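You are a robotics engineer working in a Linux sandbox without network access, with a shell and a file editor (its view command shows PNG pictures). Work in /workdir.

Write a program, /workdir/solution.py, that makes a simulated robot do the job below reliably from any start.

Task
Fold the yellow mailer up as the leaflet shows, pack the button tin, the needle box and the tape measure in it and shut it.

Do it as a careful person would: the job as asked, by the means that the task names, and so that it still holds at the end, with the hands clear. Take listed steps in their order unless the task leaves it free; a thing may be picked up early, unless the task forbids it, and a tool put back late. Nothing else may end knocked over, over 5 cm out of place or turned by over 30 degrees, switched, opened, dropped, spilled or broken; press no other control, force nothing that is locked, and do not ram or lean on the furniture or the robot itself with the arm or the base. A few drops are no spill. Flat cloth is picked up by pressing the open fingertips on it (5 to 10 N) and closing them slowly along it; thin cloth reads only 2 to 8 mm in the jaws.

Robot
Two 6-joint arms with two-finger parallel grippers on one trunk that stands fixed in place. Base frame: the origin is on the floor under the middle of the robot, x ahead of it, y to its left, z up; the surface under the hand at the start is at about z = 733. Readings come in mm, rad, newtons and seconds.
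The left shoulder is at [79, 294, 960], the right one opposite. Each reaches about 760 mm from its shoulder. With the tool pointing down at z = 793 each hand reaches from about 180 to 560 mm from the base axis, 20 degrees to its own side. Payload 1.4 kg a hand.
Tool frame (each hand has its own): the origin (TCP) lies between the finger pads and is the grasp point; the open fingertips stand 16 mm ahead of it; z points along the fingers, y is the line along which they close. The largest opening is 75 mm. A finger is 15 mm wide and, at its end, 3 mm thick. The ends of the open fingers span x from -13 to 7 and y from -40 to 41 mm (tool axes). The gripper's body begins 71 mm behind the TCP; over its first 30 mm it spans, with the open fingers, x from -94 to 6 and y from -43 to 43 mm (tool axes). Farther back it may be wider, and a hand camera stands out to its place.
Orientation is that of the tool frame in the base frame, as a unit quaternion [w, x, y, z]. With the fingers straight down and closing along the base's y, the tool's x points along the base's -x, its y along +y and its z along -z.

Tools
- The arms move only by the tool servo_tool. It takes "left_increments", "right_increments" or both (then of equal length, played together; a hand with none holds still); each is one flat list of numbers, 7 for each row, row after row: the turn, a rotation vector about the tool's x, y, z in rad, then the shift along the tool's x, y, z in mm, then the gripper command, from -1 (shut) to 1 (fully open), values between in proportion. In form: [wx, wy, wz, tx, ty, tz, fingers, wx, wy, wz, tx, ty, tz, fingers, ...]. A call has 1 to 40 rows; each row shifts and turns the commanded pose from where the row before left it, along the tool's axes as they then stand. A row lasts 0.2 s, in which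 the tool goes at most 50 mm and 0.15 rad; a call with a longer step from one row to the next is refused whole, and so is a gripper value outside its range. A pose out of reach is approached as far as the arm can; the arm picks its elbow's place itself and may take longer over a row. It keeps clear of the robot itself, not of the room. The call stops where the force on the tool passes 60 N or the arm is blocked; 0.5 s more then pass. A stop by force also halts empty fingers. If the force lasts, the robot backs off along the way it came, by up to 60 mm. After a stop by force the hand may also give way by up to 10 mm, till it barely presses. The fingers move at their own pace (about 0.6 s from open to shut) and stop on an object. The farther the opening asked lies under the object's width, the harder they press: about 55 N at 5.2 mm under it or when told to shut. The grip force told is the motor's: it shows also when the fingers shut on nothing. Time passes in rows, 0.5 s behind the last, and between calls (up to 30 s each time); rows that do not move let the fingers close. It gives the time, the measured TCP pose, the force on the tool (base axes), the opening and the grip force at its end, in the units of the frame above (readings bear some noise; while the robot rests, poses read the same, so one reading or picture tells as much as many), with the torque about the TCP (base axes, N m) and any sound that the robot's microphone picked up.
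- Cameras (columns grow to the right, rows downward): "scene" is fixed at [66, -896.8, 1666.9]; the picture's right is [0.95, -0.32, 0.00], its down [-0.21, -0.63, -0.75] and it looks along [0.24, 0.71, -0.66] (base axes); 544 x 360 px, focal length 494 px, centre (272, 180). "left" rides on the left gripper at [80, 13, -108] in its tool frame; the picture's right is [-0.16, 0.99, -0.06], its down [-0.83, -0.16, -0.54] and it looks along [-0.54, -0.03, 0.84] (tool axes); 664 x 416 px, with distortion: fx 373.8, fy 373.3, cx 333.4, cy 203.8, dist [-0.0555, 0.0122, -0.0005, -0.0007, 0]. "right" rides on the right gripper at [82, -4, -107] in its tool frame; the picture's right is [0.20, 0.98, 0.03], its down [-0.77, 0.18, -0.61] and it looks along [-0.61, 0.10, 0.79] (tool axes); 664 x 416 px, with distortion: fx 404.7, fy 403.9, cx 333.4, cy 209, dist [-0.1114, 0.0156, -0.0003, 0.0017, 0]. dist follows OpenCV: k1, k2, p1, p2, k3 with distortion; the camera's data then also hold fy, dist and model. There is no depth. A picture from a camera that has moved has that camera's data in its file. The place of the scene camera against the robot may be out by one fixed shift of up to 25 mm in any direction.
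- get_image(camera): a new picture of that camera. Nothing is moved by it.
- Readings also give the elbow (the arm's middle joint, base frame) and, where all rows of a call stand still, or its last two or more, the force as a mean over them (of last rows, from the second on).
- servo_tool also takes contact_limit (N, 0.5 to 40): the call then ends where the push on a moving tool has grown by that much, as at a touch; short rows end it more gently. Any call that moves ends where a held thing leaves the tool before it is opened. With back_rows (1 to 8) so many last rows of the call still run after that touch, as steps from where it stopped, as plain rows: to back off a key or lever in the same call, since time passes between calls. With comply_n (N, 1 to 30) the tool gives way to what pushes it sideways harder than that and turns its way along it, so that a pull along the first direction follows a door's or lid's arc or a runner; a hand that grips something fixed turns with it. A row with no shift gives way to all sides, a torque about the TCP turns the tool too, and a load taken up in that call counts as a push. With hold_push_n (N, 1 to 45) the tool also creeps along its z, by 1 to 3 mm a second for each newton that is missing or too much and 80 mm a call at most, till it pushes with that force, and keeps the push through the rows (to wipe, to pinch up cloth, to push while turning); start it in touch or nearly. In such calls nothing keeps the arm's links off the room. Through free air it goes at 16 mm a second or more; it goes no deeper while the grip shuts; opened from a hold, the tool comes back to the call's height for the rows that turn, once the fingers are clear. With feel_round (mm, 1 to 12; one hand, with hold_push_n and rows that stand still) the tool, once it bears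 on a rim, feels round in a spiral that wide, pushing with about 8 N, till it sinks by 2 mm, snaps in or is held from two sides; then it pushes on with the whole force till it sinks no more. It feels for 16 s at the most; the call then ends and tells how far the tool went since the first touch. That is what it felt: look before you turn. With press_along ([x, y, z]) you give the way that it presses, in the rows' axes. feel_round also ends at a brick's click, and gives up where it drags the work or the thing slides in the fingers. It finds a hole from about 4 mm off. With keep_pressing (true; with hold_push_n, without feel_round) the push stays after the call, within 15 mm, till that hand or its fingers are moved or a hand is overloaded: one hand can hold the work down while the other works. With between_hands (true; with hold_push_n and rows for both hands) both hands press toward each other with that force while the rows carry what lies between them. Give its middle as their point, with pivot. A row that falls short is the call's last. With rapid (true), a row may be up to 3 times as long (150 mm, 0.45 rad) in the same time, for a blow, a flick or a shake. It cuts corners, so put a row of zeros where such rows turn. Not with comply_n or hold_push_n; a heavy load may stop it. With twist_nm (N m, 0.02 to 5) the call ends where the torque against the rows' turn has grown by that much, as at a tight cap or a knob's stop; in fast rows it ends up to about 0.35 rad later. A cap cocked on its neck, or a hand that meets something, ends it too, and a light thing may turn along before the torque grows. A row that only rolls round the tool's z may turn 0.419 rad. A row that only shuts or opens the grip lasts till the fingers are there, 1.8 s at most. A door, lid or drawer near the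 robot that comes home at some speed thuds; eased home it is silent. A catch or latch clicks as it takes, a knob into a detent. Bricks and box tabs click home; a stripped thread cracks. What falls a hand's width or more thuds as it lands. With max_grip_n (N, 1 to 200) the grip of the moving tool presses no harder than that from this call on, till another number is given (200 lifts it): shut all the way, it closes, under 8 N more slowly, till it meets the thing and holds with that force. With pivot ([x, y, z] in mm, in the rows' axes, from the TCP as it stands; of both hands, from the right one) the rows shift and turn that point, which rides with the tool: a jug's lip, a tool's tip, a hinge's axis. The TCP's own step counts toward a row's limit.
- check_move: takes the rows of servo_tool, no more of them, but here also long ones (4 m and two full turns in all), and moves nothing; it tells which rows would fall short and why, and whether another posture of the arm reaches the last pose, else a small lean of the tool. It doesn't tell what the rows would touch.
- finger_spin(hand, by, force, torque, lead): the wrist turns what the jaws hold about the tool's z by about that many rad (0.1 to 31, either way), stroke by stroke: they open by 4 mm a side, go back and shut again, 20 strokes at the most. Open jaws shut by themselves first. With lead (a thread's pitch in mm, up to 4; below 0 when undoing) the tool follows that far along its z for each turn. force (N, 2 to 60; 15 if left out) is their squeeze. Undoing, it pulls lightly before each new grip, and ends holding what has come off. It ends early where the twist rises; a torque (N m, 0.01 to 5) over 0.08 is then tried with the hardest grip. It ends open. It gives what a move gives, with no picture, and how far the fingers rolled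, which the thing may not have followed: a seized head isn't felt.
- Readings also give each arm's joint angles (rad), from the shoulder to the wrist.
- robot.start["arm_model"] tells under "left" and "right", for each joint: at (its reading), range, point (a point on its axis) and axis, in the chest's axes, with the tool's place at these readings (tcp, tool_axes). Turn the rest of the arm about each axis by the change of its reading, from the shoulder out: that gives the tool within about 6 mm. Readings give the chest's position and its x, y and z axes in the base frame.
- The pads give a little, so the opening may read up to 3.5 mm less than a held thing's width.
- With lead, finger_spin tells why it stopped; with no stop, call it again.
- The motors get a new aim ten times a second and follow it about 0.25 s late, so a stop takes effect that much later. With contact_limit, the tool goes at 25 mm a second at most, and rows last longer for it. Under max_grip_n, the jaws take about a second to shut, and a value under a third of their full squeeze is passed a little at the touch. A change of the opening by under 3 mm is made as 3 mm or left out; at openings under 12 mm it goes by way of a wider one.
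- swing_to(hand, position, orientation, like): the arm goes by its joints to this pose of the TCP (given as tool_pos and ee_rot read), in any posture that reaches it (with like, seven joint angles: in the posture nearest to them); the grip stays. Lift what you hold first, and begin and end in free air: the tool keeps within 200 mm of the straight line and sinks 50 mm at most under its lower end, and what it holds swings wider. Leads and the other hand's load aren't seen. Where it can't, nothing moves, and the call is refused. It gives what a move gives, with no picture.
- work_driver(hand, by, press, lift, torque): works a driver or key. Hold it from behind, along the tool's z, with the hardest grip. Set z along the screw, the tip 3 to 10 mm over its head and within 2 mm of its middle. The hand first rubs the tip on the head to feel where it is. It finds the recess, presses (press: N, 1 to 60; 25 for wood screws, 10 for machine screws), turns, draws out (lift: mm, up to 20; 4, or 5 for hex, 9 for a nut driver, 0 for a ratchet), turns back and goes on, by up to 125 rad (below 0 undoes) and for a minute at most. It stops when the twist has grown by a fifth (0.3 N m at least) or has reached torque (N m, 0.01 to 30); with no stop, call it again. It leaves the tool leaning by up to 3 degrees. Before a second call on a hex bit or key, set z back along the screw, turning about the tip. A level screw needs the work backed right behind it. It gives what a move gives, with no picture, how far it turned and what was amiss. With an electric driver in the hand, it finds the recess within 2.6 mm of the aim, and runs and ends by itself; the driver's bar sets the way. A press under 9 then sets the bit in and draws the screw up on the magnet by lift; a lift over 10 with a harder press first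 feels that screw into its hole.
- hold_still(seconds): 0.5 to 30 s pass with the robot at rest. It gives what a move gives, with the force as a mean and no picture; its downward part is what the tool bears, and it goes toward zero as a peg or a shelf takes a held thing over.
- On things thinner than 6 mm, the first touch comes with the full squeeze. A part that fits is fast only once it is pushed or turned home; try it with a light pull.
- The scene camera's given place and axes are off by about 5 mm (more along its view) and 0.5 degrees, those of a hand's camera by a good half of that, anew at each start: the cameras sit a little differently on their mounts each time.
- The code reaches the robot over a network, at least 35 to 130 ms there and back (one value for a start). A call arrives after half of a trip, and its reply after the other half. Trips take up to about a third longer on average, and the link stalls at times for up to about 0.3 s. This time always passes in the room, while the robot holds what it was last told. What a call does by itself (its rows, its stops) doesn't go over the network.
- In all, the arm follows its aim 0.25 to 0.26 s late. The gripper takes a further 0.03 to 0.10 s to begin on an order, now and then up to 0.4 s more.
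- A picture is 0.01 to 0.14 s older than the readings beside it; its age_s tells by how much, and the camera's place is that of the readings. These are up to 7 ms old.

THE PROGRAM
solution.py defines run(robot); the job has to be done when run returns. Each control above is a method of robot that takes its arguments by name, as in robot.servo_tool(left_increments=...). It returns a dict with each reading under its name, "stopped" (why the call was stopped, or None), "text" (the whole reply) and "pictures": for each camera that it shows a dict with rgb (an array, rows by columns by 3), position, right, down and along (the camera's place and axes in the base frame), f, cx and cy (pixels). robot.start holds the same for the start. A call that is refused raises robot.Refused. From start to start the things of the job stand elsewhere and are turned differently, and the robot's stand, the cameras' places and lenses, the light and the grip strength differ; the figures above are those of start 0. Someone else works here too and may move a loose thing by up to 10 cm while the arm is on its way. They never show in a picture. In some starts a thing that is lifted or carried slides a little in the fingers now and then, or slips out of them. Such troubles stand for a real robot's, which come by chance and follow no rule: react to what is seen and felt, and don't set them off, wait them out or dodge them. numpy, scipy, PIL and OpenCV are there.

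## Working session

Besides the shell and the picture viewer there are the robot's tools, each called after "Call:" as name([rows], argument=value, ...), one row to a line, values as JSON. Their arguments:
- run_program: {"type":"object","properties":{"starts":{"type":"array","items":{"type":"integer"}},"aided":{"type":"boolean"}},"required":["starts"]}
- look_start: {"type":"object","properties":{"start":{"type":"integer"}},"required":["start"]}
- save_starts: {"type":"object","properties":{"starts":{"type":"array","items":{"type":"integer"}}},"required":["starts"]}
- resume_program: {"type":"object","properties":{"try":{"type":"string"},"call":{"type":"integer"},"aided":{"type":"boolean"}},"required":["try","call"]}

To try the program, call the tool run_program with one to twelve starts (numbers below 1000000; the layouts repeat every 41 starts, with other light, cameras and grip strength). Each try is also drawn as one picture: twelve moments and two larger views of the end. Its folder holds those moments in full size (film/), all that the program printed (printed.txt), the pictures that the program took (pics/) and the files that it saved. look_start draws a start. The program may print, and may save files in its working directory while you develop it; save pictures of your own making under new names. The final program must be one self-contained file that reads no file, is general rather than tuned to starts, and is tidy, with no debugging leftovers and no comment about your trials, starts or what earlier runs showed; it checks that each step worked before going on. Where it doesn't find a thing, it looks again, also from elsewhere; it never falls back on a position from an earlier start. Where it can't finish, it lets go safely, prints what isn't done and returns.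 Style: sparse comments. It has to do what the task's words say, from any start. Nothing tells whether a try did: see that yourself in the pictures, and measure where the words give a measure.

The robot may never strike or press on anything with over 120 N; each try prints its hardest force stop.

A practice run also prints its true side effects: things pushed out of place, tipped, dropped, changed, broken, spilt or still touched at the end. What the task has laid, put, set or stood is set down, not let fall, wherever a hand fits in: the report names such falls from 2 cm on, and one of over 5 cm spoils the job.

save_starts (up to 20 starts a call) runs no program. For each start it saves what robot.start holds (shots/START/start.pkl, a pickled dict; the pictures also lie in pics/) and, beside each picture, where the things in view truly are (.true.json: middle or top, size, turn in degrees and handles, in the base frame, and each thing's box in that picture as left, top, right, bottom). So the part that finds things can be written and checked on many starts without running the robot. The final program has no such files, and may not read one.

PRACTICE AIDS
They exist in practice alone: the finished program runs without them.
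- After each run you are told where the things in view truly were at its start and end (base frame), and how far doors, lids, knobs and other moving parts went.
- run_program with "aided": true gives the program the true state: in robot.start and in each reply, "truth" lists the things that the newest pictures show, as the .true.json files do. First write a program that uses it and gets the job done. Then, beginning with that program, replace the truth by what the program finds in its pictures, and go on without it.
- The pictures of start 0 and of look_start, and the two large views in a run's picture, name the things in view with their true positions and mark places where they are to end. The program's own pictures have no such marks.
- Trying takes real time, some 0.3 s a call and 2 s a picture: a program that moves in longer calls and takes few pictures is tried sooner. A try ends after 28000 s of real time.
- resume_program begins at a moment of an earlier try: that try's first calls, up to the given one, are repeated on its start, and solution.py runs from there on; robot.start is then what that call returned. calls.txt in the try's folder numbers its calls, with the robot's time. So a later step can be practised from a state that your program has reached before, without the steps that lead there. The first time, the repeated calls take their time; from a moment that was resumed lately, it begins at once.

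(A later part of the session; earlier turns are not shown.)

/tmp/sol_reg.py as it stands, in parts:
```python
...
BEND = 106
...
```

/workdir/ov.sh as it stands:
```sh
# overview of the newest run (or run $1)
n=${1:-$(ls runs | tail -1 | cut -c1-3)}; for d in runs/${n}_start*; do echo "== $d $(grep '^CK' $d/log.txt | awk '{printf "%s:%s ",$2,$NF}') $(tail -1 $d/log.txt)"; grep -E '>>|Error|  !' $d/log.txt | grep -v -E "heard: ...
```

Call:
run_program(starts=[16,19,27,15,17,20,21,23], aided=true)

```text
start 16: the program ran to its end; ended at 987 s after 726 calls; force stops 0; side effects: none; picture: runs/115_start16/film.png
truly, at the start (base frame, mm): yellow mailer middle [401.0, 119.0, 726.0], turned -173.0 degrees; button tin middle [295.0, -216.0, 737.0], turned 38.0 degrees; yellow mailer inside top [402.0, 115.0, 728.0], turned -173.0 degrees; needle box middle [409.0, 359.0, 735.0], turned -145.0 degrees; tape measure middle [287.0, 324.0, 734.0], turned 53.0 degrees; yellow mailer right back ear middle [292.0, 19.0, 726.0], turned to 0.0 degrees (shut 90.0, open 0.0); yellow mailer right lid wing middle [317.0, -66.0, 726.0], turned to 0.0 degrees (shut 90.0, open 0.0); yellow mailer right wall top middle [245.0, 99.0, 726.0], turned to 0.0 degrees (shut 90.0, open 0.0); yellow mailer right outer wall middle [276.0, 103.0, 726.0], turned to -0.0 degrees (shut 90.0, open 0.0); yellow mailer right inner wall middle [215.0, 95.0, 726.0], turned to 0.0 degrees (shut 90.0, open 0.0); yellow mailer back wall middle [412.0, 33.0, 726.0], turned to -0.0 degrees (shut 90.0, open 0.0); yellow mailer lid middle [423.0, -51.0, 726.0], turned to -0.0 degrees (shut 90.0, open 0.0); yellow mailer tuck flap middle [434.0, -132.0, 726.0], turned to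 -0.0 degrees (shut 90.0, open 0.0); yellow mailer right front ear middle [270.0, 188.0, 726.0], turned to -0.0 degrees (shut 90.0, open 0.0); yellow mailer front wall middle [390.0, 204.0, 726.0], turned to 0.0 degrees (shut 90.0, open 0.0); yellow mailer left lid wing middle [530.0, -39.0, 726.0], turned to 0.0 degrees (shut 90.0, open 0.0)
truly, at the end (base frame, mm): yellow mailer middle [416.0, -57.0, 785.0], turned -74.0 degrees; button tin middle [407.0, -387.0, 737.0], turned -42.0 degrees; yellow mailer inside top [417.0, -56.0, 781.0], turned -74.0 degrees; needle box middle [409.0, 383.0, 735.0], turned -166.0 degrees; yellow mailer left inner wall middle [363.0, 123.0, 785.0], turned to -0.2 degrees (shut 90.0, open 0.0); yellow mailer left wall top middle [372.0, 94.0, 785.0], turned to -0.2 degrees (shut 90.0, open 0.0); yellow mailer left outer wall middle [380.0, 64.0, 785.0], turned to 0.8 degrees (shut 90.0, open 0.0); yellow mailer right front ear middle [466.0, -141.0, 819.0], turned to 89.5 degrees (shut 90.0, open 0.0); yellow mailer left front ear middle [410.0, 48.0, 820.0], turned to 74.5 degrees (shut 90.0, open 0.0); yellow mailer front wall middle [440.0, -50.0, 845.0], turned to 90.4 degrees (shut 90.0, open 0.0); yellow mailer right inner wall middle [468.0, -137.0, 786.0], turned to 85.7 degrees (shut 90.0, open 0.0); yellow mailer right outer wall middle [470.0, -143.0, 786.0], turned to 89.5 degrees (shut 90.0, open 0.0); yellow mailer left back ear middle [412.0, 55.0, 749.0], turned to 59.3 degrees (shut 90.0, open 0.0); yellow mailer back wall middle [444.0, -48.0, 726.0], turned to 87.9 degrees (shut 90.0, open 0.0); yellow mailer left lid wing middle [496.0, 79.0, 727.0], turned to 1.3 degrees (shut 90.0, open 0.0); yellow mailer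 right lid wing middle [557.0, -126.0, 727.0], turned to 1.3 degrees (shut 90.0, open 0.0)
truly, parts that move: yellow mailer right back ear turns from 90 (shut) to 0 (open) degrees: 0 at the start, 0 to 151 on the way, 89.5 at the end; yellow mailer right lid wing turns from 90 (shut) to 0 (open) degrees: 0 at the start, -4.7 to 1.3 on the way, 1.3 at the end; yellow mailer right wall top turns from 90 (shut) to 0 (open) degrees: 0 at the start, 0 to 99.5 on the way, 93.5 at the end; yellow mailer right outer wall turns from 90 (shut) to 0 (open) degrees: -0 at the start, -0 to 90.5 on the way, 89.5 at the end; yellow mailer right inner wall turns from 90 (shut) to 0 (open) degrees: 0 at the start, -0.1 to 110.1 on the way, 85.7 at the end; yellow mailer back wall turns from 90 (shut) to 0 (open) degrees: -0 at the start, -0 to 89.2 on the way, 87.9 at the end; yellow mailer lid turns from 90 (shut) to 0 (open) degrees: -0 at the start, -1.4 to 1.2 on the way, -0 at the end; yellow mailer tuck flap turns from 90 (shut) to 0 (open) degrees: -0 at the start, -0.6 to 1.1 on the way, 0.9 at the end

start 19: the program ran to its end; ended at 1413 s after 981 calls; force stops 0; side effects: none; picture: runs/115_start19/film.png
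truly, at the start (base frame, mm): yellow mailer middle [435.0, -45.0, 732.0], turned -179.0 degrees; button tin middle [308.0, 271.0, 743.0], turned 62.0 degrees; yellow mailer inside top [435.0, -49.0, 734.0], turned -179.0 degrees; needle box middle [463.0, 243.0, 741.0], turned -2.0 degrees; tape measure middle [334.0, -390.0, 740.0], turned -166.0 degrees; yellow mailer right front ear middle [312.0, 38.0, 732.0], turned to -0.0 degrees (shut 90.0, open 0.0); yellow mailer front wall middle [433.0, 41.0, 732.0], turned to 0.0 degrees (shut 90.0, open 0.0); yellow mailer right back ear middle [316.0, -133.0, 732.0], turned to 0.0 degrees (shut 90.0, open 0.0); yellow mailer right lid wing middle [331.0, -220.0, 732.0], turned to 0.0 degrees (shut 90.0, open 0.0); yellow mailer right outer wall middle [309.0, -48.0, 732.0], turned to -0.0 degrees (shut 90.0, open 0.0); yellow mailer right wall top middle [278.0, -48.0, 732.0], turned to 0.0 degrees (shut 90.0, open 0.0); yellow mailer right inner wall middle [248.0, -49.0, 732.0], turned to 0.0 degrees (shut 90.0, open 0.0); yellow mailer back wall middle [436.0, -132.0, 732.0], turned to -0.0 degrees (shut 90.0, open 0.0); yellow mailer lid middle [438.0, -217.0, 732.0], turned to -0.0 degrees (shut 90.0, open 0.0); yellow mailer left front ear middle [554.0, 42.0, 732.0], turned to -0.0 degrees (shut 90.0, open 0.0); yellow mailer tuck flap middle [440.0, -298.0, 732.0], turned to -0.0 degrees (shut 90.0, open 0.0)
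truly, at the end (base frame, mm): yellow mailer middle [386.0, 5.0, 732.0], turned -88.0 degrees; yellow mailer left wall top middle [384.0, 101.0, 787.0], turned to 89.6 degrees (shut 90.0, open 0.0); yellow mailer right wall top middle [389.0, -90.0, 787.0], turned to 92.6 degrees (shut 90.0, open 0.0); yellow mailer left outer wall middle [383.0, 104.0, 760.0], turned to 89.5 degrees (shut 90.0, open 0.0); yellow mailer right outer wall middle [389.0, -93.0, 760.0], turned to 89.5 degrees (shut 90.0, open 0.0); yellow mailer right lid wing middle [389.0, -82.0, 765.0], turned to 88.9 degrees (shut 90.0, open 0.0); yellow mailer left inner wall middle [384.0, 97.0, 760.0], turned to 89.7 degrees (shut 90.0, open 0.0); yellow mailer right inner wall middle [389.0, -86.0, 760.0], turned to 86.6 degrees (shut 90.0, open 0.0); yellow mailer lid middle [387.0, 5.0, 785.0], turned to 91.2 degrees (shut 90.0, open 0.0); yellow mailer front wall middle [327.0, 4.0, 759.0], turned to 89.3 degrees (shut 90.0, open 0.0); yellow mailer tuck flap middle [330.0, 4.0, 758.0], turned to 88.3 degrees (shut 90.0, open 0.0); yellow mailer back wall middle [445.0, 7.0, 760.0], turned to 91.1 degrees (shut 90.0, open 0.0); leaflet middle [725.0, -195.0, 863.0], turned -107.0 degrees
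truly, parts that move: yellow mailer right front ear turns from 90 (shut) to 0 (open) degrees: -0 at the start, -27.1 to 155.1 on the way, 89.5 at the end; yellow mailer front wall turns from 90 (shut) to 0 (open) degrees: 0 at the start, 0 to 145.9 on the way, 89.3 at the end; yellow mailer right back ear turns from 90 (shut) to 0 (open) degrees: 0 at the start, 0 to 151.8 on the way, 89.5 at the end; yellow mailer right lid wing turns from 90 (shut) to 0 (open) degrees: 0 at the start, 0 to 148.9 on the way, 88.9 at the end; yellow mailer right outer wall turns from 90 (shut) to 0 (open) degrees: -0 at the start, -0 to 90.5 on the way, 89.5 at the end; yellow mailer right wall top turns from 90 (shut) to 0 (open) degrees: 0 at the start, 0 to 99.4 on the way, 92.6 at the end; yellow mailer right inner wall turns from 90 (shut) to 0 (open) degrees: 0 at the start, 0 to 109.1 on the way, 86.6 at the end; yellow mailer back wall turns from 90 (shut) to 0 (open) degrees: -0 at the start, -0 to 91.4 on the way, 91.1 at the end

start 27: the program ran to its end; ended at 1498 s after 1068 calls; force stops 0; side effects: none; picture: runs/115_start27/film.png
truly, at the start (base frame, mm): yellow mailer middle [291.0, -103.0, 736.0], turned -62.0 degrees; button tin middle [499.0, -263.0, 746.0], turned -15.0 degrees; yellow mailer inside top [294.0, -101.0, 737.0], turned -62.0 degrees; needle box middle [460.0, 247.0, 744.0], turned -91.0 degrees; tape measure middle [238.0, 278.0, 744.0], turned -82.0 degrees; yellow mailer left back ear middle [308.0, 44.0, 736.0], turned to 0.0 degrees (shut 90.0, open 0.0); yellow mailer left lid wing middle [392.0, 74.0, 736.0], turned to 0.0 degrees (shut 90.0, open 0.0); yellow mailer back wall middle [367.0, -61.0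, 736.0], turned to -0.0 degrees (shut 90.0, open 0.0); yellow mailer right outer wall middle [351.0, -214.0, 736.0], turned to -0.0 degrees (shut 90.0, open 0.0); yellow mailer front wall middle [215.0, -144.0, 736.0], turned to 0.0 degrees (shut 90.0, open 0.0); yellow mailer left inner wall middle [202.0, 62.0, 736.0], turned to 0.0 degrees (shut 90.0, open 0.0); yellow mailer left wall top middle [216.0, 35.0, 736.0], turned to 0.0 degrees (shut 90.0, open 0.0); yellow mailer right back ear middle [423.0, -168.0, 736.0], turned to 0.0 degrees (shut 90.0, open 0.0); yellow mailer left outer wall middle [231.0, 8.0, 736.0], turned to -0.0 degrees (shut 90.0, open 0.0); yellow mailer right wall top middle [366.0, -241.0, 736.0], turned to 0.0 degrees (shut 90.0, open 0.0); yellow mailer right front ear middle [274.0, -250.0, 736.0], turned to -0.0 degrees (shut 90.0, open 0.0)
truly, at the end (base frame, mm): yellow mailer middle [423.0, 10.0, 736.0], turned -86.0 degrees; yellow mailer left wall top middle [416.0, 105.0, 791.0], turned to 92.6 degrees (shut 90.0, open 0.0); yellow mailer right wall top middle [430.0, -85.0, 791.0], turned to 92.7 degrees (shut 90.0, open 0.0); yellow mailer left outer wall middle [416.0, 108.0, 764.0], turned to 89.5 degrees (shut 90.0, open 0.0); yellow mailer left inner wall middle [416.0, 101.0, 764.0], turned to 86.6 degrees (shut 90.0, open 0.0); yellow mailer right outer wall middle [430.0, -88.0, 764.0], turned to 89.5 degrees (shut 90.0, open 0.0); yellow mailer right lid wing middle [429.0, -77.0, 768.0], turned to 88.9 degrees (shut 90.0, open 0.0); yellow mailer right inner wall middle [430.0, -81.0, 764.0], turned to 86.6 degrees (shut 90.0, open 0.0); yellow mailer lid middle [423.0, 10.0, 789.0], turned to 91.2 degrees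 (shut 90.0, open 0.0); yellow mailer front wall middle [364.0, 6.0, 763.0], turned to 89.3 degrees (shut 90.0, open 0.0); yellow mailer tuck flap middle [367.0, 6.0, 762.0], turned to 88.3 degrees (shut 90.0, open 0.0); yellow mailer back wall middle [481.0, 15.0, 764.0], turned to 91.1 degrees (shut 90.0, open 0.0); leaflet middle [715.0, -96.0, 867.0], turned -100.0 degrees
truly, parts that move: yellow mailer left back ear turns from 90 (shut) to 0 (open) degrees: 0 at the start, 0 to 152.1 on the way, 89.5 at the end; yellow mailer left lid wing turns from 90 (shut) to 0 (open) degrees: 0 at the start, 0 to 149 on the way, 88.9 at the end; yellow mailer back wall turns from 90 (shut) to 0 (open) degrees: -0 at the start, -0 to 91.4 on the way, 91.1 at the end; yellow mailer right outer wall turns from 90 (shut) to 0 (open) degrees: -0 at the start, -0 to 90.5 on the way, 89.5 at the end; yellow mailer front wall turns from 90 (shut) to 0 (open) degrees: 0 at the start, 0 to 145.7 on the way, 89.3 at the end; yellow mailer left inner wall turns from 90 (shut) to 0 (open) degrees: 0 at the start, 0 to 108.9 on the way, 86.6 at the end; yellow mailer left wall top turns from 90 (shut) to 0 (open) degrees: 0 at the start, 0 to 99.5 on the way, 92.6 at the end; yellow mailer right back ear turns from 90 (shut) to 0 (open) degrees: 0 at the start, 0 to 149.2 on the way, 89.5 at the end

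start 15: the program ran to its end; ended at 1620 s after 1285 calls; force stops 0; side effects: none; picture: runs/115_start15/film.png
truly, at the start (base frame, mm): yellow mailer middle [480.0, -60.0, 731.0], turned -39.0 degrees; button tin middle [432.0, 272.0, 741.0], turned -89.0 degrees; yellow mailer inside top [482.0, -57.0, 733.0], turned -39.0 degrees; needle box middle [445.0, 187.0, 739.0], turned -163.0 degrees; tape measure middle [501.0, -347.0, 740.0], turned 117.0 degrees; yellow mailer front wall middle [426.0, -127.0, 731.0], turned to 0.0 degrees (shut 90.0, open 0.0); yellow mailer left front ear middle [332.0, -51.0, 731.0], turned to -0.0 degrees (shut 90.0, open 0.0); yellow mailer right front ear middle [521.0, -202.0, 731.0], turned to -0.0 degrees (shut 90.0, open 0.0); yellow mailer left inner wall middle [333.0, 57.0, 731.0], turned to 0.0 degrees (shut 90.0, open 0.0); yellow mailer left wall top middle [357.0, 38.0, 731.0], turned to 0.0 degrees (shut 90.0, open 0.0); yellow mailer left outer wall middle [381.0, 19.0, 731.0], turned to -0.0 degrees (shut 90.0, open 0.0); yellow mailer right outer wall middle [578.0, -138.0, 731.0], turned to -0.0 degrees (shut 90.0, open 0.0); yellow mailer left back ear middle [438.0, 82.0, 731.0], turned to 0.0 degrees (shut 90.0, open 0.0); yellow mailer right wall top middle [602.0, -157.0, 731.0], turned to 0.0 degrees (shut 90.0, open 0.0); yellow mailer back wall middle [534.0, 8.0, 731.0], turned to -0.0 degrees (shut 90.0, open 0.0); yellow mailer right inner wall middle [626.0, -176.0, 731.0], turned to 0.0 degrees (shut 90.0, open 0.0)
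truly, at the end (base frame, mm): yellow mailer middle [396.0, 8.0, 731.0], turned -84.0 degrees; yellow mailer left wall top middle [386.0, 102.0, 786.0], turned to 93.3 degrees (shut 90.0, open 0.0); yellow mailer right wall top middle [406.0, -87.0, 786.0], turned to 93.1 degrees (shut 90.0, open 0.0); yellow mailer left outer wall middle [385.0, 106.0, 759.0], turned to 89.5 degrees (shut 90.0, open 0.0); yellow mailer left inner wall middle [386.0, 99.0, 759.0], turned to 86.0 degrees (shut 90.0, open 0.0); yellow mailer right outer wall middle [406.0, -90.0, 759.0], turned to 89.5 degrees (shut 90.0, open 0.0); yellow mailer right lid wing middle [405.0, -79.0, 764.0], turned to 88.9 degrees (shut 90.0, open 0.0); yellow mailer right inner wall middle [406.0, -83.0, 759.0], turned to 86.2 degrees (shut 90.0, open 0.0); yellow mailer lid middle [396.0, 8.0, 784.0], turned to 91.0 degrees (shut 90.0, open 0.0); yellow mailer front wall middle [337.0, 1.0, 759.0], turned to 89.1 degrees (shut 90.0, open 0.0); yellow mailer tuck flap middle [340.0, 2.0, 758.0], turned to 88.5 degrees (shut 90.0, open 0.0); yellow mailer back wall middle [454.0, 14.0, 759.0], turned to 91.3 degrees (shut 90.0, open 0.0)
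truly, parts that move: yellow mailer front wall turns from 90 (shut) to 0 (open) degrees: 0 at the start, 0 to 144.4 on the way, 89.1 at the end; yellow mailer left front ear turns from 90 (shut) to 0 (open) degrees: -0 at the start, -22.7 to 156.6 on the way, 89.5 at the end; yellow mailer right front ear turns from 90 (shut) to 0 (open) degrees: -0 at the start, -22.7 to 156.9 on the way, 89.5 at the end; yellow mailer left inner wall turns from 90 (shut) to 0 (open) degrees: 0 at the start, 0 to 109.3 on the way, 86 at the end; yellow mailer left wall top turns from 90 (shut) to 0 (open) degrees: 0 at the start, 0 to 99.7 on the way, 93.3 at the end; yellow mailer left outer wall turns from 90 (shut) to 0 (open) degrees: -0 at the start, -0 to 90.5 on the way, 89.5 at the end; yellow mailer right outer wall turns from 90 (shut) to 0 (open) degrees: -0 at the start, -0 to 90.5 on the way, 89.5 at the end; yellow mailer left back ear turns from 90 (shut) to 0 (open) degrees: 0 at the start, 0 to 153.7 on the way, 89.5 at the end

start 17: the program ran to its end; ended at 1380 s after 985 calls; force stops 0; side effects: none; picture: runs/115_start17/film.png
truly, at the start (base frame, mm): yellow mailer middle [451.0, 70.0, 723.0], turned -163.0 degrees; button tin middle [537.0, 300.0, 733.0], turned -60.0 degrees; yellow mailer inside top [452.0, 66.0, 725.0], turned -163.0 degrees; needle box middle [421.0, -296.0, 731.0], turned -134.0 degrees; tape measure middle [348.0, 230.0, 732.0], turned -120.0 degrees; yellow mailer right inner wall middle [272.0, 16.0, 723.0], turned to -0.0 degrees (shut 90.0, open 0.0); yellow mailer right wall top middle [301.0, 25.0, 723.0], turned to -0.0 degrees (shut 90.0, open 0.0); yellow mailer right back ear middle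 [359.0, -46.0, 723.0], turned to 0.0 degrees (shut 90.0, open 0.0); yellow mailer right outer wall middle [330.0, 34.0, 723.0], turned to -0.0 degrees (shut 90.0, open 0.0); yellow mailer right front ear middle [311.0, 117.0, 723.0], turned to -0.0 degrees (shut 90.0, open 0.0); yellow mailer front wall middle [426.0, 153.0, 723.0], turned to 0.0 degrees (shut 90.0, open 0.0); yellow mailer right lid wing middle [398.0, -126.0, 723.0], turned to 0.0 degrees (shut 90.0, open 0.0); yellow mailer back wall middle [476.0, -13.0, 723.0], turned to -0.0 degrees (shut 90.0, open 0.0); yellow mailer left front ear middle [543.0, 186.0, 723.0], turned to -0.0 degrees (shut 90.0, open 0.0); yellow mailer lid middle [500.0, -94.0, 723.0], turned to -0.0 degrees (shut 90.0, open 0.0); yellow mailer left outer wall middle [572.0, 106.0, 723.0], turned to -0.0 degrees (shut 90.0, open 0.0)
truly, at the end (base frame, mm): yellow mailer middle [399.0, 2.0, 723.0], turned -83.0 degrees; yellow mailer left wall top middle [387.0, 96.0, 778.0], turned to 92.7 degrees (shut 90.0, open 0.0); yellow mailer right wall top middle [411.0, -93.0, 778.0], turned to 91.3 degrees (shut 90.0, open 0.0); yellow mailer left outer wall middle [386.0, 100.0, 751.0], turned to 89.5 degrees (shut 90.0, open 0.0); yellow mailer right outer wall middle [411.0, -96.0, 751.0], turned to 89.5 degrees (shut 90.0, open 0.0); yellow mailer right lid wing middle [410.0, -85.0, 756.0], turned to 88.9 degrees (shut 90.0, open 0.0); yellow mailer left inner wall middle [387.0, 92.0, 751.0], turned to 86.6 degrees (shut 90.0, open 0.0); yellow mailer right inner wall middle [410.0, -89.0, 751.0], turned to 88.0 degrees (shut 90.0, open 0.0); yellow mailer lid middle [399.0, 2.0, 776.0], turned to 91.3 degrees (shut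 90.0, open 0.0); yellow mailer front wall middle [340.0, -6.0, 751.0], turned to 89.3 degrees (shut 90.0, open 0.0); yellow mailer tuck flap middle [343.0, -5.0, 750.0], turned to 88.2 degrees (shut 90.0, open 0.0); yellow mailer back wall middle [457.0, 9.0, 751.0], turned to 91.0 degrees (shut 90.0, open 0.0)
truly, parts that move: yellow mailer right inner wall turns from 90 (shut) to 0 (open) degrees: -0 at the start, -0 to 101 on the way, 88 at the end; yellow mailer right wall top turns from 90 (shut) to 0 (open) degrees: -0 at the start, -0 to 99.6 on the way, 91.3 at the end; yellow mailer right back ear turns from 90 (shut) to 0 (open) degrees: 0 at the start, 0 to 151.3 on the way, 89.5 at the end; yellow mailer right outer wall turns from 90 (shut) to 0 (open) degrees: -0 at the start, -0 to 90.5 on the way, 89.5 at the end; yellow mailer right front ear turns from 90 (shut) to 0 (open) degrees: -0 at the start, -26.1 to 154.8 on the way, 89.5 at the end; yellow mailer front wall turns from 90 (shut) to 0 (open) degrees: 0 at the start, 0 to 145.6 on the way, 89.3 at the end; yellow mailer right lid wing turns from 90 (shut) to 0 (open) degrees: 0 at the start, 0 to 151.5 on the way, 88.9 at the end; yellow mailer back wall turns from 90 (shut) to 0 (open) degrees: -0 at the start, -0 to 91.4 on the way, 91 at the end

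start 20: the program ran to its end; ended at 1338 s after 951 calls; force stops 0; side effects: none; picture: runs/115_start20/film.png
truly, at the start (base frame, mm): yellow mailer middle [475.0, -38.0, 734.0], turned -60.0 degrees; button tin middle [456.0, -369.0, 744.0], turned 11.0 degrees; yellow mailer inside top [479.0, -36.0, 735.0], turned -60.0 degrees; needle box middle [430.0, 236.0, 741.0], turned -154.0 degrees; tape measure middle [365.0, 388.0, 741.0], turned -61.0 degrees; yellow mailer left inner wall middle [381.0, 124.0, 734.0], turned to 0.0 degrees (shut 90.0, open 0.0); yellow mailer left wall top middle [396.0, 98.0, 734.0], turned to 0.0 degrees (shut 90.0, open 0.0); yellow mailer left front ear middle [341.0, 24.0, 734.0], turned to -0.0 degrees (shut 90.0, open 0.0); yellow mailer left outer wall middle [412.0, 71.0, 734.0], turned to -0.0 degrees (shut 90.0, open 0.0); yellow mailer left back ear middle [488.0, 110.0, 734.0], turned to 0.0 degrees (shut 90.0, open 0.0); yellow mailer front wall middle [401.0, -81.0, 734.0], turned to 0.0 degrees (shut 90.0, open 0.0); yellow mailer left lid wing middle [571.0, 142.0, 734.0], turned to 0.0 degrees (shut 90.0, open 0.0); yellow mailer right front ear middle [463.0, -185.0, 734.0], turned to -0.0 degrees (shut 90.0, open 0.0); yellow mailer back wall middle [550.0, 6.0, 734.0], turned to -0.0 degrees (shut 90.0, open 0.0); yellow mailer right outer wall middle [539.0, -147.0, 734.0], turned to -0.0 degrees (shut 90.0, open 0.0); yellow mailer lid middle [624.0, 49.0, 734.0], turned to -0.0 degrees (shut 90.0, open 0.0)
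truly, at the end (base frame, mm): yellow mailer middle [399.0, 3.0, 734.0], turned -87.0 degrees; yellow mailer right wall top middle [404.0, -93.0, 788.0], turned to 92.5 degrees (shut 90.0, open 0.0); yellow mailer left wall top middle [395.0, 98.0, 788.0], turned to 93.7 degrees (shut 90.0, open 0.0); yellow mailer left outer wall middle [394.0, 101.0, 761.0], turned to 89.5 degrees (shut 90.0, open 0.0); yellow mailer right outer wall middle [404.0, -96.0, 761.0], turned to 89.5 degrees (shut 90.0, open 0.0); yellow mailer right lid wing middle [403.0, -85.0, 766.0], turned to 88.9 degrees (shut 90.0, open 0.0); yellow mailer left lid wing middle [395.0, 89.0, 766.0], turned to 90.6 degrees (shut 90.0, open 0.0); yellow mailer right inner wall middle [404.0, -89.0, 761.0], turned to 86.7 degrees (shut 90.0, open 0.0); yellow mailer left inner wall middle [395.0, 94.0, 761.0], turned to 85.6 degrees (shut 90.0, open 0.0); yellow mailer lid middle [400.0, 3.0, 786.0], turned to 91.1 degrees (shut 90.0, open 0.0); yellow mailer front wall middle [340.0, 0.0, 761.0], turned to 89.2 degrees (shut 90.0, open 0.0); yellow mailer tuck flap middle [343.0, 0.0, 760.0], turned to 88.5 degrees (shut 90.0, open 0.0); yellow mailer back wall middle [458.0, 5.0, 761.0], turned to 91.2 degrees (shut 90.0, open 0.0)
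truly, parts that move: yellow mailer left inner wall turns from 90 (shut) to 0 (open) degrees: 0 at the start, 0 to 99.1 on the way, 85.6 at the end; yellow mailer left wall top turns from 90 (shut) to 0 (open) degrees: 0 at the start, 0 to 99.8 on the way, 93.7 at the end; yellow mailer left front ear turns from 90 (shut) to 0 (open) degrees: -0 at the start, -27.9 to 152.1 on the way, 89.5 at the end; yellow mailer left outer wall turns from 90 (shut) to 0 (open) degrees: -0 at the start, -0 to 90.5 on the way, 89.5 at the end; yellow mailer left back ear turns from 90 (shut) to 0 (open) degrees: 0 at the start, 0 to 152.3 on the way, 89.5 at the end; yellow mailer front wall turns from 90 (shut) to 0 (open) degrees: 0 at the start, 0 to 146.9 on the way, 89.2 at the end; yellow mailer left lid wing turns from 90 (shut) to 0 (open) degrees: 0 at the start, -0.5 to 155 on the way, 90.6 at the end; yellow mailer right front ear turns from 90 (shut) to 0 (open) degrees: -0 at the start, -27.9 to 154.4 on the way, 89.5 at the end

start 21: the program ran to its end; ended at 1355 s after 961 calls; force stops 0; side effects: none; picture: runs/115_start21/film.png
truly, at the start (base frame, mm): yellow mailer middle [409.0, -96.0, 726.0], turned -41.0 degrees; button tin middle [439.0, 193.0, 736.0], turned -41.0 degrees; yellow mailer inside top [412.0, -92.0, 727.0], turned -41.0 degrees; needle box middle [265.0, 166.0, 735.0], turned 98.0 degrees; tape measure middle [465.0, -392.0, 734.0], turned 166.0 degrees; yellow mailer right front ear middle [445.0, -239.0, 726.0], turned to -0.0 degrees (shut 90.0, open 0.0); yellow mailer front wall middle [353.0, -161.0, 726.0], turned to 0.0 degrees (shut 90.0, open 0.0); yellow mailer left back ear middle [374.0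, 48.0, 726.0], turned to 0.0 degrees (shut 90.0, open 0.0); yellow mailer right outer wall middle [505.0, -178.0, 726.0], turned to -0.0 degrees (shut 90.0, open 0.0); yellow mailer left inner wall middle [268.0, 27.0, 726.0], turned to 0.0 degrees (shut 90.0, open 0.0); yellow mailer left wall top middle [291.0, 7.0, 726.0], turned to 0.0 degrees (shut 90.0, open 0.0); yellow mailer right wall top middle [528.0, -198.0, 726.0], turned to 0.0 degrees (shut 90.0, open 0.0); yellow mailer left outer wall middle [314.0, -13.0, 726.0], turned to -0.0 degrees (shut 90.0, open 0.0); yellow mailer left lid wing middle [442.0, 105.0, 726.0], turned to 0.0 degrees (shut 90.0, open 0.0); yellow mailer right inner wall middle [551.0, -218.0, 726.0], turned to 0.0 degrees (shut 90.0, open 0.0); yellow mailer left front ear middle [262.0, -81.0, 726.0], turned to -0.0 degrees (shut 90.0, open 0.0)
truly, at the end (base frame, mm): yellow mailer middle [408.0, -7.0, 726.0], turned -89.0 degrees; yellow mailer left wall top middle [406.0, 88.0, 781.0], turned to 93.2 degrees (shut 90.0, open 0.0); yellow mailer right wall top middle [410.0, -103.0, 781.0], turned to 92.4 degrees (shut 90.0, open 0.0); yellow mailer left outer wall middle [406.0, 91.0, 754.0], turned to 89.5 degrees (shut 90.0, open 0.0); yellow mailer left lid wing middle [406.0, 80.0, 758.0], turned to 89.0 degrees (shut 90.0, open 0.0); yellow mailer left inner wall middle [406.0, 84.0, 753.0], turned to 86.0 degrees (shut 90.0, open 0.0); yellow mailer right outer wall middle [410.0, -106.0, 754.0], turned to 89.5 degrees (shut 90.0, open 0.0); yellow mailer right lid wing middle [410.0, -95.0, 758.0], turned to 88.9 degrees (shut 90.0, open 0.0); yellow mailer right inner wall middle [410.0, -99.0, 753.0], turned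 to 86.9 degrees (shut 90.0, open 0.0); yellow mailer lid middle [408.0, -7.0, 778.0], turned to 91.1 degrees (shut 90.0, open 0.0); yellow mailer front wall middle [349.0, -9.0, 753.0], turned to 89.2 degrees (shut 90.0, open 0.0); yellow mailer back wall middle [466.0, -6.0, 753.0], turned to 91.2 degrees (shut 90.0, open 0.0); leaflet middle [714.0, -291.0, 857.0], turned -97.0 degrees
truly, parts that move: yellow mailer right front ear turns from 90 (shut) to 0 (open) degrees: -0 at the start, -30.3 to 153.1 on the way, 89.5 at the end; yellow mailer front wall turns from 90 (shut) to 0 (open) degrees: 0 at the start, 0 to 147.4 on the way, 89.2 at the end; yellow mailer left back ear turns from 90 (shut) to 0 (open) degrees: 0 at the start, 0 to 150.2 on the way, 89.5 at the end; yellow mailer right outer wall turns from 90 (shut) to 0 (open) degrees: -0 at the start, -0 to 90.5 on the way, 89.5 at the end; yellow mailer left inner wall turns from 90 (shut) to 0 (open) degrees: 0 at the start, 0 to 108.6 on the way, 86 at the end; yellow mailer left wall top turns from 90 (shut) to 0 (open) degrees: 0 at the start, 0 to 99.8 on the way, 93.2 at the end; yellow mailer right wall top turns from 90 (shut) to 0 (open) degrees: 0 at the start, 0 to 99.7 on the way, 92.4 at the end; yellow mailer left outer wall turns from 90 (shut) to 0 (open) degrees: -0 at the start, -0 to 90.5 on the way, 89.5 at the end

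start 23: the program ran to its end; ended at 1458 s after 992 calls; force stops 0; side effects: none; picture: runs/115_start23/film.png
truly, at the start (base frame, mm): yellow mailer middle [454.0, 19.0, 724.0], turned -92.0 degrees; button tin middle [665.0, 235.0, 733.0], turned -115.0 degrees; yellow mailer inside top [458.0, 19.0, 725.0], turned -92.0 degrees; needle box middle [611.0, -252.0, 732.0], turned 27.0 degrees; tape measure middle [459.0, 320.0, 731.0], turned 149.0 degrees; yellow mailer right front ear middle [365.0, -100.0, 724.0], turned to -0.0 degrees (shut 90.0, open 0.0); yellow mailer right outer wall middle [450.0, -107.0, 724.0], turned to -0.0 degrees (shut 90.0, open 0.0); yellow mailer front wall middle [368.0, 21.0, 724.0], turned to 0.0 degrees (shut 90.0, open 0.0); yellow mailer right wall top middle [449.0, -138.0, 724.0], turned to 0.0 degrees (shut 90.0, open 0.0); yellow mailer right inner wall middle [448.0, -168.0, 724.0], turned to 0.0 degrees (shut 90.0, open 0.0); yellow mailer left front ear middle [372.0, 142.0, 724.0], turned to -0.0 degrees (shut 90.0, open 0.0); yellow mailer right back ear middle [536.0, -105.0, 724.0], turned to 0.0 degrees (shut 90.0, open 0.0); yellow mailer left outer wall middle [458.0, 145.0, 724.0], turned to -0.0 degrees (shut 90.0, open 0.0); yellow mailer left wall top middle [458.0, 176.0, 724.0], turned to 0.0 degrees (shut 90.0, open 0.0); yellow mailer left inner wall middle [459.0, 206.0, 724.0], turned to 0.0 degrees (shut 90.0, open 0.0); yellow mailer back wall middle [541.0, 16.0, 724.0], turned to -0.0 degrees (shut 90.0, open 0.0)
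truly, at the end (base frame, mm): yellow mailer middle [417.0, 1.0, 724.0], turned -86.0 degrees; yellow mailer left wall top middle [411.0, 96.0, 778.0], turned to 92.7 degrees (shut 90.0, open 0.0); yellow mailer right wall top middle [423.0, -94.0, 778.0], turned to 92.5 degrees (shut 90.0, open 0.0); yellow mailer left outer wall middle [411.0, 99.0, 751.0], turned to 89.5 degrees (shut 90.0, open 0.0); yellow mailer right outer wall middle [423.0, -98.0, 751.0], turned to 89.5 degrees (shut 90.0, open 0.0); yellow mailer left inner wall middle [411.0, 92.0, 751.0], turned to 86.5 degrees (shut 90.0, open 0.0); yellow mailer right lid wing middle [422.0, -86.0, 756.0], turned to 89.0 degrees (shut 90.0, open 0.0); yellow mailer right inner wall middle [422.0, -90.0, 751.0], turned to 86.7 degrees (shut 90.0, open 0.0); yellow mailer lid middle [417.0, 1.0, 776.0], turned to 91.3 degrees (shut 90.0, open 0.0); yellow mailer front wall middle [358.0, -3.0, 751.0], turned to 89.4 degrees (shut 90.0, open 0.0); yellow mailer back wall middle [475.0, 4.0, 751.0], turned to 91.0 degrees (shut 90.0, open 0.0)
truly, parts that move: yellow mailer right front ear turns from 90 (shut) to 0 (open) degrees: -0 at the start, -31.9 to 156 on the way, 89.5 at the end; yellow mailer right outer wall turns from 90 (shut) to 0 (open) degrees: -0 at the start, -0 to 90.5 on the way, 89.5 at the end; yellow mailer front wall turns from 90 (shut) to 0 (open) degrees: 0 at the start, 0 to 147.7 on the way, 89.4 at the end; yellow mailer right wall top turns from 90 (shut) to 0 (open) degrees: 0 at the start, 0 to 99.6 on the way, 92.5 at the end; yellow mailer right inner wall turns from 90 (shut) to 0 (open) degrees: 0 at the start, 0 to 109.3 on the way, 86.7 at the end; yellow mailer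 left front ear turns from 90 (shut) to 0 (open) degrees: -0 at the start, -31.9 to 157 on the way, 89.5 at the end; yellow mailer right back ear turns from 90 (shut) to 0 (open) degrees: 0 at the start, 0 to 152.3 on the way, 89.5 at the end; yellow mailer left outer wall turns from 90 (shut) to 0 (open) degrees: -0 at the start, -0 to 90.5 on the way, 89.5 at the end
```

```bash
cd /workdir
cat /tmp/reg.txt | cut -c1-250; sh ov.sh 115 110 6 | cut -c1-190; sed -n '/^CK 9/,$p' runs/115_start16/log.txt | grep -v "  grip" | cut -c1-170 | head -50
```

```text
114_start12 | 42
114_start13 | 45
114_start14 | 38 | 543 Lo=90:79>87
114_start16 | 46
114_start18 | 38
114_start19 | 56 | 508 y=-17:-13>-17 Ro=0:47>50
114_start22 | 38
114_start27 | 34
114_start4 | 40 | 551 Lo=1:79>88
114_start7 | 42
== runs/115_start15 0:50 1:144 2:194 3:228 4:251 5:298 6:339 7:368 8:401 9:423 10:540 11:996 12:1037 13:1072 14:1111 15:1140 16:1169 17:1208 18:1285  real 2756s
== runs/115_start16 0:50 1:153 2:203 3:225 4:248 5:295 6:336 7:366 8:398 9:420  real 1445s
  >> trouble: a move was cut short: None
  ! 625 ["right hand out of reach, approached as far as the arm can: row 3 (row 3: the arm would meet the robo
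  ! 682 ['the left forearm leant on something, up to 5 N']
  >> trouble: the back ear is not in the fingers
  >> trouble: the back ear is not in the fingers
== runs/115_start17 0:50 1:148 2:198 3:220 4:243 5:290 6:331 7:359 8:391 9:413 10:514 11:614 12:651 13:696 14:737 15:766 16:795 17:853 18:985  real 2011s
== runs/115_start19 0:50 1:139 2:189 3:211 4:234 5:269 6:310 7:338 8:370 9:392 10:529 11:629 12:668 13:705 14:742 15:771 16:800 17:855 18:981  real 2079s
== runs/115_start20 0:50 1:96 2:146 3:168 4:191 5:238 6:279 7:308 8:340 9:362 10:508 11:583 12:623 13:660 14:727 15:756 16:785 17:824 18:951  real 2026s
== runs/115_start21 0:50 1:122 2:172 3:194 4:217 5:264 6:305 7:333 8:366 9:388 10:477 11:624 12:663 13:701 14:737 15:766 16:795 17:834 18:961  real 2036s
== runs/115_start23 0:50 1:168 2:218 3:240 4:263 5:310 6:351 7:380 8:413 9:435 10:577 11:695 12:747 13:782 14:819 15:848 16:877 17:916 18:992  real 2166s
== runs/115_start27 0:50 1:163 2:213 3:235 4:258 5:358 6:399 7:428 8:461 9:483 10:601 11:734 12:770 13:807 14:844 15:873 16:902 17:941 18:1068  real 2252s
  ! 293 ["left hand out of reach, approached as far as the arm can: row 7 (row 7: the arm would meet the robot
  >> trouble: a move was cut short: None
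  ! 298 ["left hand out of reach, approached as far as the arm can: row 1 (row 1: the arm would meet the robot
CK 9 sweep_front_ear -1 call 420
 425  645s look_round 869 0.89: f=88~88 b=~40 RfE=88~89 box(403,2,-90) err(1,0,-1)
 432  657s prop_back 363 0.88: b=88~90 box(405,3,-90) err(1,2,0) l e(3,-3,2) P(0,0,-16) g2
 435  660s prop_back 368 0.87: b=86~88 box(405,3,-90) err(1,2,0) l e(3,0,4) P(0,0,-16) g2
 437  661s fold_side 377 0.90: Ro=~-2 Rt=~2 Ri=-0~-1 box(404,3,-90) err(1,2,0) l e(3,0,4) P(0,0,-16) g2
 447  685s fold_side 301 0.86: Ro=~53 Rt=36~36 Ri=2~2 LbE=101 box(389,17,-100) err(-1,-2,0) l e(-1,1,3) P(0,0,-16) g2
      bear 0.0
 465  709s   lock_side+6.0: Ro=89 Rt=97 Ri=60 r[88.8 97.3 60.3]tab70.3 err(-3,-1,-1) r e(-10,1,-3) P(0,0,0) g30 l e(-1,2,3) P(0,0,-16) g2
  ! 466 ['stopped in row 2 (right hand): the held thing left the tool; the commanded pose is now the measured one']
  ! 470 ['stopped in row 3 (right hand): the held thing left the tool; the commanded pose is now the measured one']
  ! 477 ['stopped in row 4 (right hand): the held thing left the tool; the commanded pose is now the measured one']
  ! 484 ['stopped in row 4 (right hand): the held thing left the tool; the commanded pose is now the measured one']
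 517  740s   lock_side+14.0: r[89.7 69.7 107.7]tab89.4 err(-5,0,0) l e(0,4,2) P(0,0,-16) g2
 524  746s   lock_side+16.0: r[90.0 70.0 110.1]tab92.0 err(-5,0,0) r e(-3,-2,-2) P(0,0,-22) g9 l e(0,4,2) P(0,0,-16) g2
      resync right (-3,-1,0) (1,1,0)
 532  759s fold_side 357 0.89: Ro=~54 Rt=55~70 Ri=63~48 box(392,17,-100) err(-1,0,0) l e(0,4,2) P(0,0,-16) g2
      bear 1.5
 547  778s   lock_side+6.0: b=88 Ro=88 Rt=72 Ri=87 r[88.1 72.0 87.3]tab72.2 err(-1,-1,1) r e(-8,2,1) P(0,0,0) g30 l e(0,4,2) P(0,0,-16) g2
  ! 563 ['stopped in row 4 (right hand): the held thing left the tool; the commanded pose is now the measured one']
 596  804s   lock_side+14.0: r[89.6 69.7 106.5]tab88.2 err(-2,0,1) l e(-2,3,1) P(0,0,-16) g2
 603  810s   lock_side+16.0: r[89.9 73.0 107.2]tab92.0 err(-2,0,0) r e(-3,-2,2) P(0,0,-22) g9 l e(-2,3,1) P(0,0,-16) g2
      resync right (-2,0,1) (1,1,0)
 611  822s fold_side 369 0.87: Ro=~89 Rt=77~91 Ri=~65 box(393,20,-101) err(1,2,0) r e(-2,2,8) P(0,0,0) g75 l e(-2,3,1) P(0,0,-16) g2
 613  825s fold_side 371 0.87: f=87~87 box(393,20,-101) err(1,2,0) r e(-2,2,8) P(0,0,0) g75 l e(-2,3,1) P(0,0,-16) g2
 616  827s   seat_side+4: Ri=102 r[89.6 77.2 101.9]tab90.8 err(1,2,0) l e(-2,3,1) P(0,0,-16) g2
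  ! 621 ["right hand out of reach, approached as far as the arm can: row 12 (row 12: the arm would meet the robot's body; short by 3.0 mm and 0.017 rad)", 'heard: click, 
  >> trouble: a move was cut short: None
  ! 625 ["right hand out of reach, approached as far as the arm can: row 3 (row 3: the arm would meet the robot's body; short by 17.0 mm and 0.0 rad)"]
      resync right (-47,-38,-30) (12,19,4)
      resync left (-25,20,-19) (-10,18,-3)
 641  859s look_round FAILED: f=88~87 b=88~88 Rt=94 Ri=86 LfE=74 box(393,20,-101) err(70,140,-19) r e(5,-3,-4) P(0,0,0) g75 l e(-1,-6,-6) P(0,0,0) g75
 669  901s look_round 656 0.82: f=88~88 b=88~88 LbE=59 box(324,-120,-82) err(1,1,0)
 680  923s look_round 776 0.80: f=90~90 b=~88 box(407,1,-91) err(2,0,-1)
  ! 682 ['the left forearm leant on something, up to 5 N']
  >> trouble: the back ear is not in the fingers
 698  945s look_round 720 0.86: f=90~90 b=~88 box(459,9,-114) err(1,1,0)
 709  966s look_round 776 0.79: f=90~90 b=~88 box(404,-2,-90) err(1,0,0)
  >> trouble: the back ear is not in the fingers
FAILED
 726  986s end: box(404,-2,-90) err(2,54,-16) tilt88
real 1445s
```

```bash
cd /workdir && grep -H "out of reach" runs/1{09,11,14,15}_start*/log.txt | sed 's/hand out of reach, approached as far as the arm can://; s/runs.//; s/.log.txt//' | cut -c1-220; sed -n '/^CK 4/,/^CK 5/p' runs/115_start27/log.txt | cut -c1-150; sed -n '/^CK 10/,/^CK 11/p' runs/115_start15/log.txt | grep -v "  grip\|held thing\|resync\| f=8" | cut -c1-140 | head -40
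```

```text
109_start4:  >> trouble: the tape measure is out of reach
109_start4:  >> trouble: the tape measure is out of reach
109_start4:  >> trouble: the tape measure is out of reach
109_start5:  >> trouble: the mailer is out of reach
109_start5:  >> trouble: the mailer is out of reach
109_start5:  >> trouble: the mailer is out of reach
114_start27:  ! 537 ["right  row 16 (row 16: the arm would meet the robot's body; short by 11.0 mm and 0.035 rad)"]
115_start16:  ! 621 ["right  row 12 (row 12: the arm would meet the robot's body; short by 3.0 mm and 0.017 rad)", 'heard: click, click']
115_start16:  ! 625 ["right  row 3 (row 3: the arm would meet the robot's body; short by 17.0 mm and 0.0 rad)"]
115_start27:  ! 293 ["left  row 7 (row 7: the arm would meet the robot's body; short by 10.0 mm and 0.122 rad)"]
115_start27:  ! 298 ["left  row 1 (row 1: the arm would meet the robot's body; short by 3.0 mm and 0.017 rad)"]
CK 4 crease_back_ear -1 call 258
 263  350s look_round 906 0.96: b=~-0 box(308,-3,-88) err(-1,0,0)
 277  379s raise_back 330 0.93: b=17~17 box(308,-2,-87) err(0,0,0) r e(2,-6,0) P(0,0,-20) g0
 289  401s raise_back 295 0.88: b=33~31 box(308,-2,-88) err(-1,0,0) r e(2,-6,0) P(0,0,-20) g0
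  ! 293 ["left hand out of reach, approached as far as the arm can: row 7 (row 7: the arm would meet the robot's body; short by 10.0 mm and 0.122 rad)
  >> trouble: a move was cut short: None
  ! 298 ["left hand out of reach, approached as far as the arm can: row 1 (row 1: the arm would meet the robot's body; short by 3.0 mm and 0.017 rad)"
      resync right (-9,-8,1) (4,2,1)
      resync left (-10,7,-1) (-3,4,-1)
 312  433s look_round FAILED: b=~31 LbE=85 box(308,-2,-88) err(-10,-10,-4) tilt32
 340  469s look_round 437 0.47: b=~-0 box(306,9,-84) err(-11,1,0) tilt32
 354  499s raise_back 290 0.89: b=41~40 LbE=89 box(306,7,-84) err(-1,0,0) r e(0,-3,1) P(0,0,-20) g0
 358  506s raise_back: box(306,7,-84) err(-1,0,0)
CK 5 raise_back -1 call 358
CK 10 fold_side 1 call 540
 552  798s fold_side 350 0.80: Lo=~-1 Lt=~1 Li=-0~0 box(404,-1,-86) err(-2,-2,0) r e(-4,0,-1) P(0,0,-16) g9
 562  822s fold_side 326 0.82: Lo=~52 Lt=45~48 Li=2~-2 box(404,-2,-86) err(-1,-1,0) r e(-3,-1,-1) P(0,0,-16) g9
      bear 1.4
 580  843s   lock_side+6.0: Lo=90 Lt=98 Li=60 LfE=90 l[89.7 98.5 60.0]tab71.1 r[90.2 94.0 86.5]tab92.0 err(-1,-1,0) r e(-2,-1,-1) P(0,0,-16)
 630  873s   lock_side+14.0: l[89.6 77.7 101.4]tab90.8 r[89.9 94.1 86.5]tab92.1 err(-2,0,0) r e(-2,1,-1) P(0,0,-16) g9
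 637  879s   lock_side+16.0: l[89.9 78.9 101.5]tab92.0 r[89.9 94.1 86.5]tab92.1 err(-2,0,0) r e(-2,1,-1) P(0,0,-16) g9 l e(0,1,3) P(0,0,-22)
 645  891s fold_side 295 0.72: Lo=~77 Lt=79~83 Li=~68 box(405,-4,-86) err(-1,-2,0) r e(-1,1,-1) P(0,0,-16) g9 l e(1,4,6) P(0,0,0) g75
 650  896s   seat_side+4: Li=99 l[89.6 80.4 98.8]tab90.8 r[89.9 94.1 86.4]tab92.0 err(-1,-2,0) r e(-1,1,-1) P(0,0,-16) g9
 657  905s   seat_side+6: Lt=92 Li=87 l[89.5 92.1 87.1]tab90.7 r[89.7 94.2 86.4]tab92.1 err(-2,-3,1) r e(-2,1,-1) P(0,0,-16) g9
 661  909s fold_side 322 0.75: Lo=~79 Lt=92~85 Li=~85 box(409,-2,-87) err(1,-1,1) r e(-2,1,-1) P(0,0,-16) g9
 667  917s   lock_side+6.0: l[89.5 92.1 87.1]tab90.7 r[89.7 94.2 86.4]tab92.1 err(1,-1,1) r e(-2,1,-1) P(0,0,-16) g9
 715  944s   lock_side+14.0: l[89.5 87.4 91.9]tab90.8 r[89.7 94.2 86.3]tab92.0 err(1,-1,1) r e(-2,1,-1) P(0,0,-16) g9
 722  950s   lock_side+16.0: l[90.0 87.6 92.9]tab92.0 r[89.7 94.2 86.3]tab92.0 err(1,-1,0) r e(-2,1,-1) P(0,0,-16) g9 l e(-2,0,2) P(0,0,-22)
 728  958s fold_side 349 0.78: Lo=~79 Lt=86~90 Li=~88 box(408,-2,-86) err(0,-2,0) r e(-2,1,-1) P(0,0,-16) g9
 733  963s   seat_side+4: l[89.5 86.4 92.9]tab90.8 r[89.7 94.2 86.3]tab92.0 err(0,-2,0) r e(-2,1,-1) P(0,0,-16) g9
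 740  972s   seat_side+6: Lt=93 Li=86 l[89.5 93.4 85.8]tab90.7 r[89.7 94.3 86.3]tab92.1 err(0,-2,0) r e(-2,1,-1) P(0,0,-16) g9
 744  977s fold_side 337 0.76: Lo=~79 Lt=93~82 Li=~87 box(408,-2,-86) err(0,-2,0) r e(-2,1,-1) P(0,0,-16) g9
 750  984s   lock_side+6.0: l[89.5 93.4 85.8]tab90.7 r[89.7 94.3 86.3]tab92.1 err(2,-3,0) r e(-2,1,-1) P(0,0,-16) g9
 798 1009s   lock_side+14.0: l[89.5 89.2 90.0]tab90.7 r[89.8 94.3 86.2]tab92.0 err(2,-3,0) r e(-1,1,-1) P(0,0,-16) g9
 805 1015s   lock_side+16.0: l[90.1 89.8 90.7]tab92.0 r[89.8 94.3 86.2]tab92.0 err(3,-3,0) r e(-1,1,-1) P(0,0,-16) g9 l e(-2,-2,0) P(0,0,-22
 811 1024s fold_side 336 0.76: Lo=~79 Lt=88~90 Li=~87 box(408,-2,-86) err(1,-2,0) r e(-1,1,-1) P(0,0,-16) g9
 813 1028s fold_side 342 0.81: f=90~90 box(408,-3,-86) err(2,-3,0) r e(-1,1,-1) P(0,0,-16) g9
 816 1030s   seat_side+4: l[89.5 88.5 90.8]tab90.8 r[89.8 94.3 86.2]tab92.0 err(2,-3,0) r e(-1,1,-1) P(0,0,-16) g9
 822 1038s   seat_side+6: Lt=93 Li=86 l[89.5 93.3 85.9]tab90.7 r[89.8 94.4 86.2]tab92.1 err(2,-3,0) r e(-1,1,-1) P(0,0,-16) g9
 826 1042s fold_side 333 0.76: Lo=~79 Lt=93~88 Li=~90 box(408,-3,-86) err(2,-3,0) r e(-1,1,-1) P(0,0,-16) g9
 828 1045s fold_side 351 0.82: f=90~90 box(408,-3,-86) err(2,-2,0) r e(-1,1,-1) P(0,0,-16) g9
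 832 1050s   lock_side+6.0: l[89.5 93.3 85.9]tab90.7 r[89.8 94.4 86.2]tab92.1 err(2,-2,0) r e(-1,1,-1) P(0,0,-16) g9
 880 1076s   lock_side+14.0: l[89.5 89.3 90.0]tab90.8 r[89.9 94.4 86.1]tab92.0 err(2,-2,0) r e(-1,1,-2) P(0,0,-16) g9
 887 1082s   lock_side+16.0: l[90.2 89.8 90.7]tab92.0 r[89.9 94.4 86.1]tab92.0 err(2,-2,0) r e(-1,1,-1) P(0,0,-16) g9 l e(-2,0,2) P(0,0,-22)
 893 1090s fold_side 338 0.77: Lo=~79 Lt=88~90 Li=~87 box(407,-3,-86) err(1,-2,0) r e(-1,1,-1) P(0,0,-16) g9
 895 1093s fold_side 336 0.82: f=90~90 box(408,-3,-86) err(2,-2,0) r e(-1,1,-1) P(0,0,-16) g9
 898 1095s   seat_side+4: l[89.5 88.8 90.7]tab91.0 r[89.9 94.4 86.1]tab92.0 err(2,-2,0) r e(-1,1,-1) P(0,0,-16) g9
 905 1104s   seat_side+6: Lt=93 Li=86 l[89.5 93.1 86.1]tab90.7 r[89.9 94.5 86.1]tab92.1 err(2,-2,0) r e(-1,1,-2) P(0,0,-16) g9
 909 1109s fold_side 334 0.77: Lo=~79 Lt=93~90 Li=~87 box(407,-3,-86) err(1,-1,0) r e(-1,1,-2) P(0,0,-16) g9
 911 1114s fold_side 337 0.81: f=90~90 box(408,-4,-86) err(2,-2,0) r e(-1,1,-2) P(0,0,-16) g9
 915 1119s   lock_side+6.0: l[89.5 93.1 86.1]tab90.7 r[89.9 94.5 86.1]tab92.1 err(2,-2,0) r e(-1,1,-2) P(0,0,-16) g9
 963 1145s   lock_side+14.0: l[89.5 89.8 89.4]tab90.7 r[89.9 94.5 86.1]tab92.1 err(2,-2,0) r e(-1,0,-2) P(0,0,-16) g9
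 970 1151s   lock_side+16.0: l[90.2 90.4 90.2]tab92.1 r[89.9 94.5 86.1]tab92.1 err(2,-2,0) r e(-1,1,-2) P(0,0,-16) g9 l e(-1,-1,1) P(0,0,-22
 976 1159s fold_side 338 0.76: Lo=~79 Lt=89~90 Li=~88 box(408,-3,-86) err(2,-1,0) r e(-1,0,-2) P(0,0,-16) g9
```

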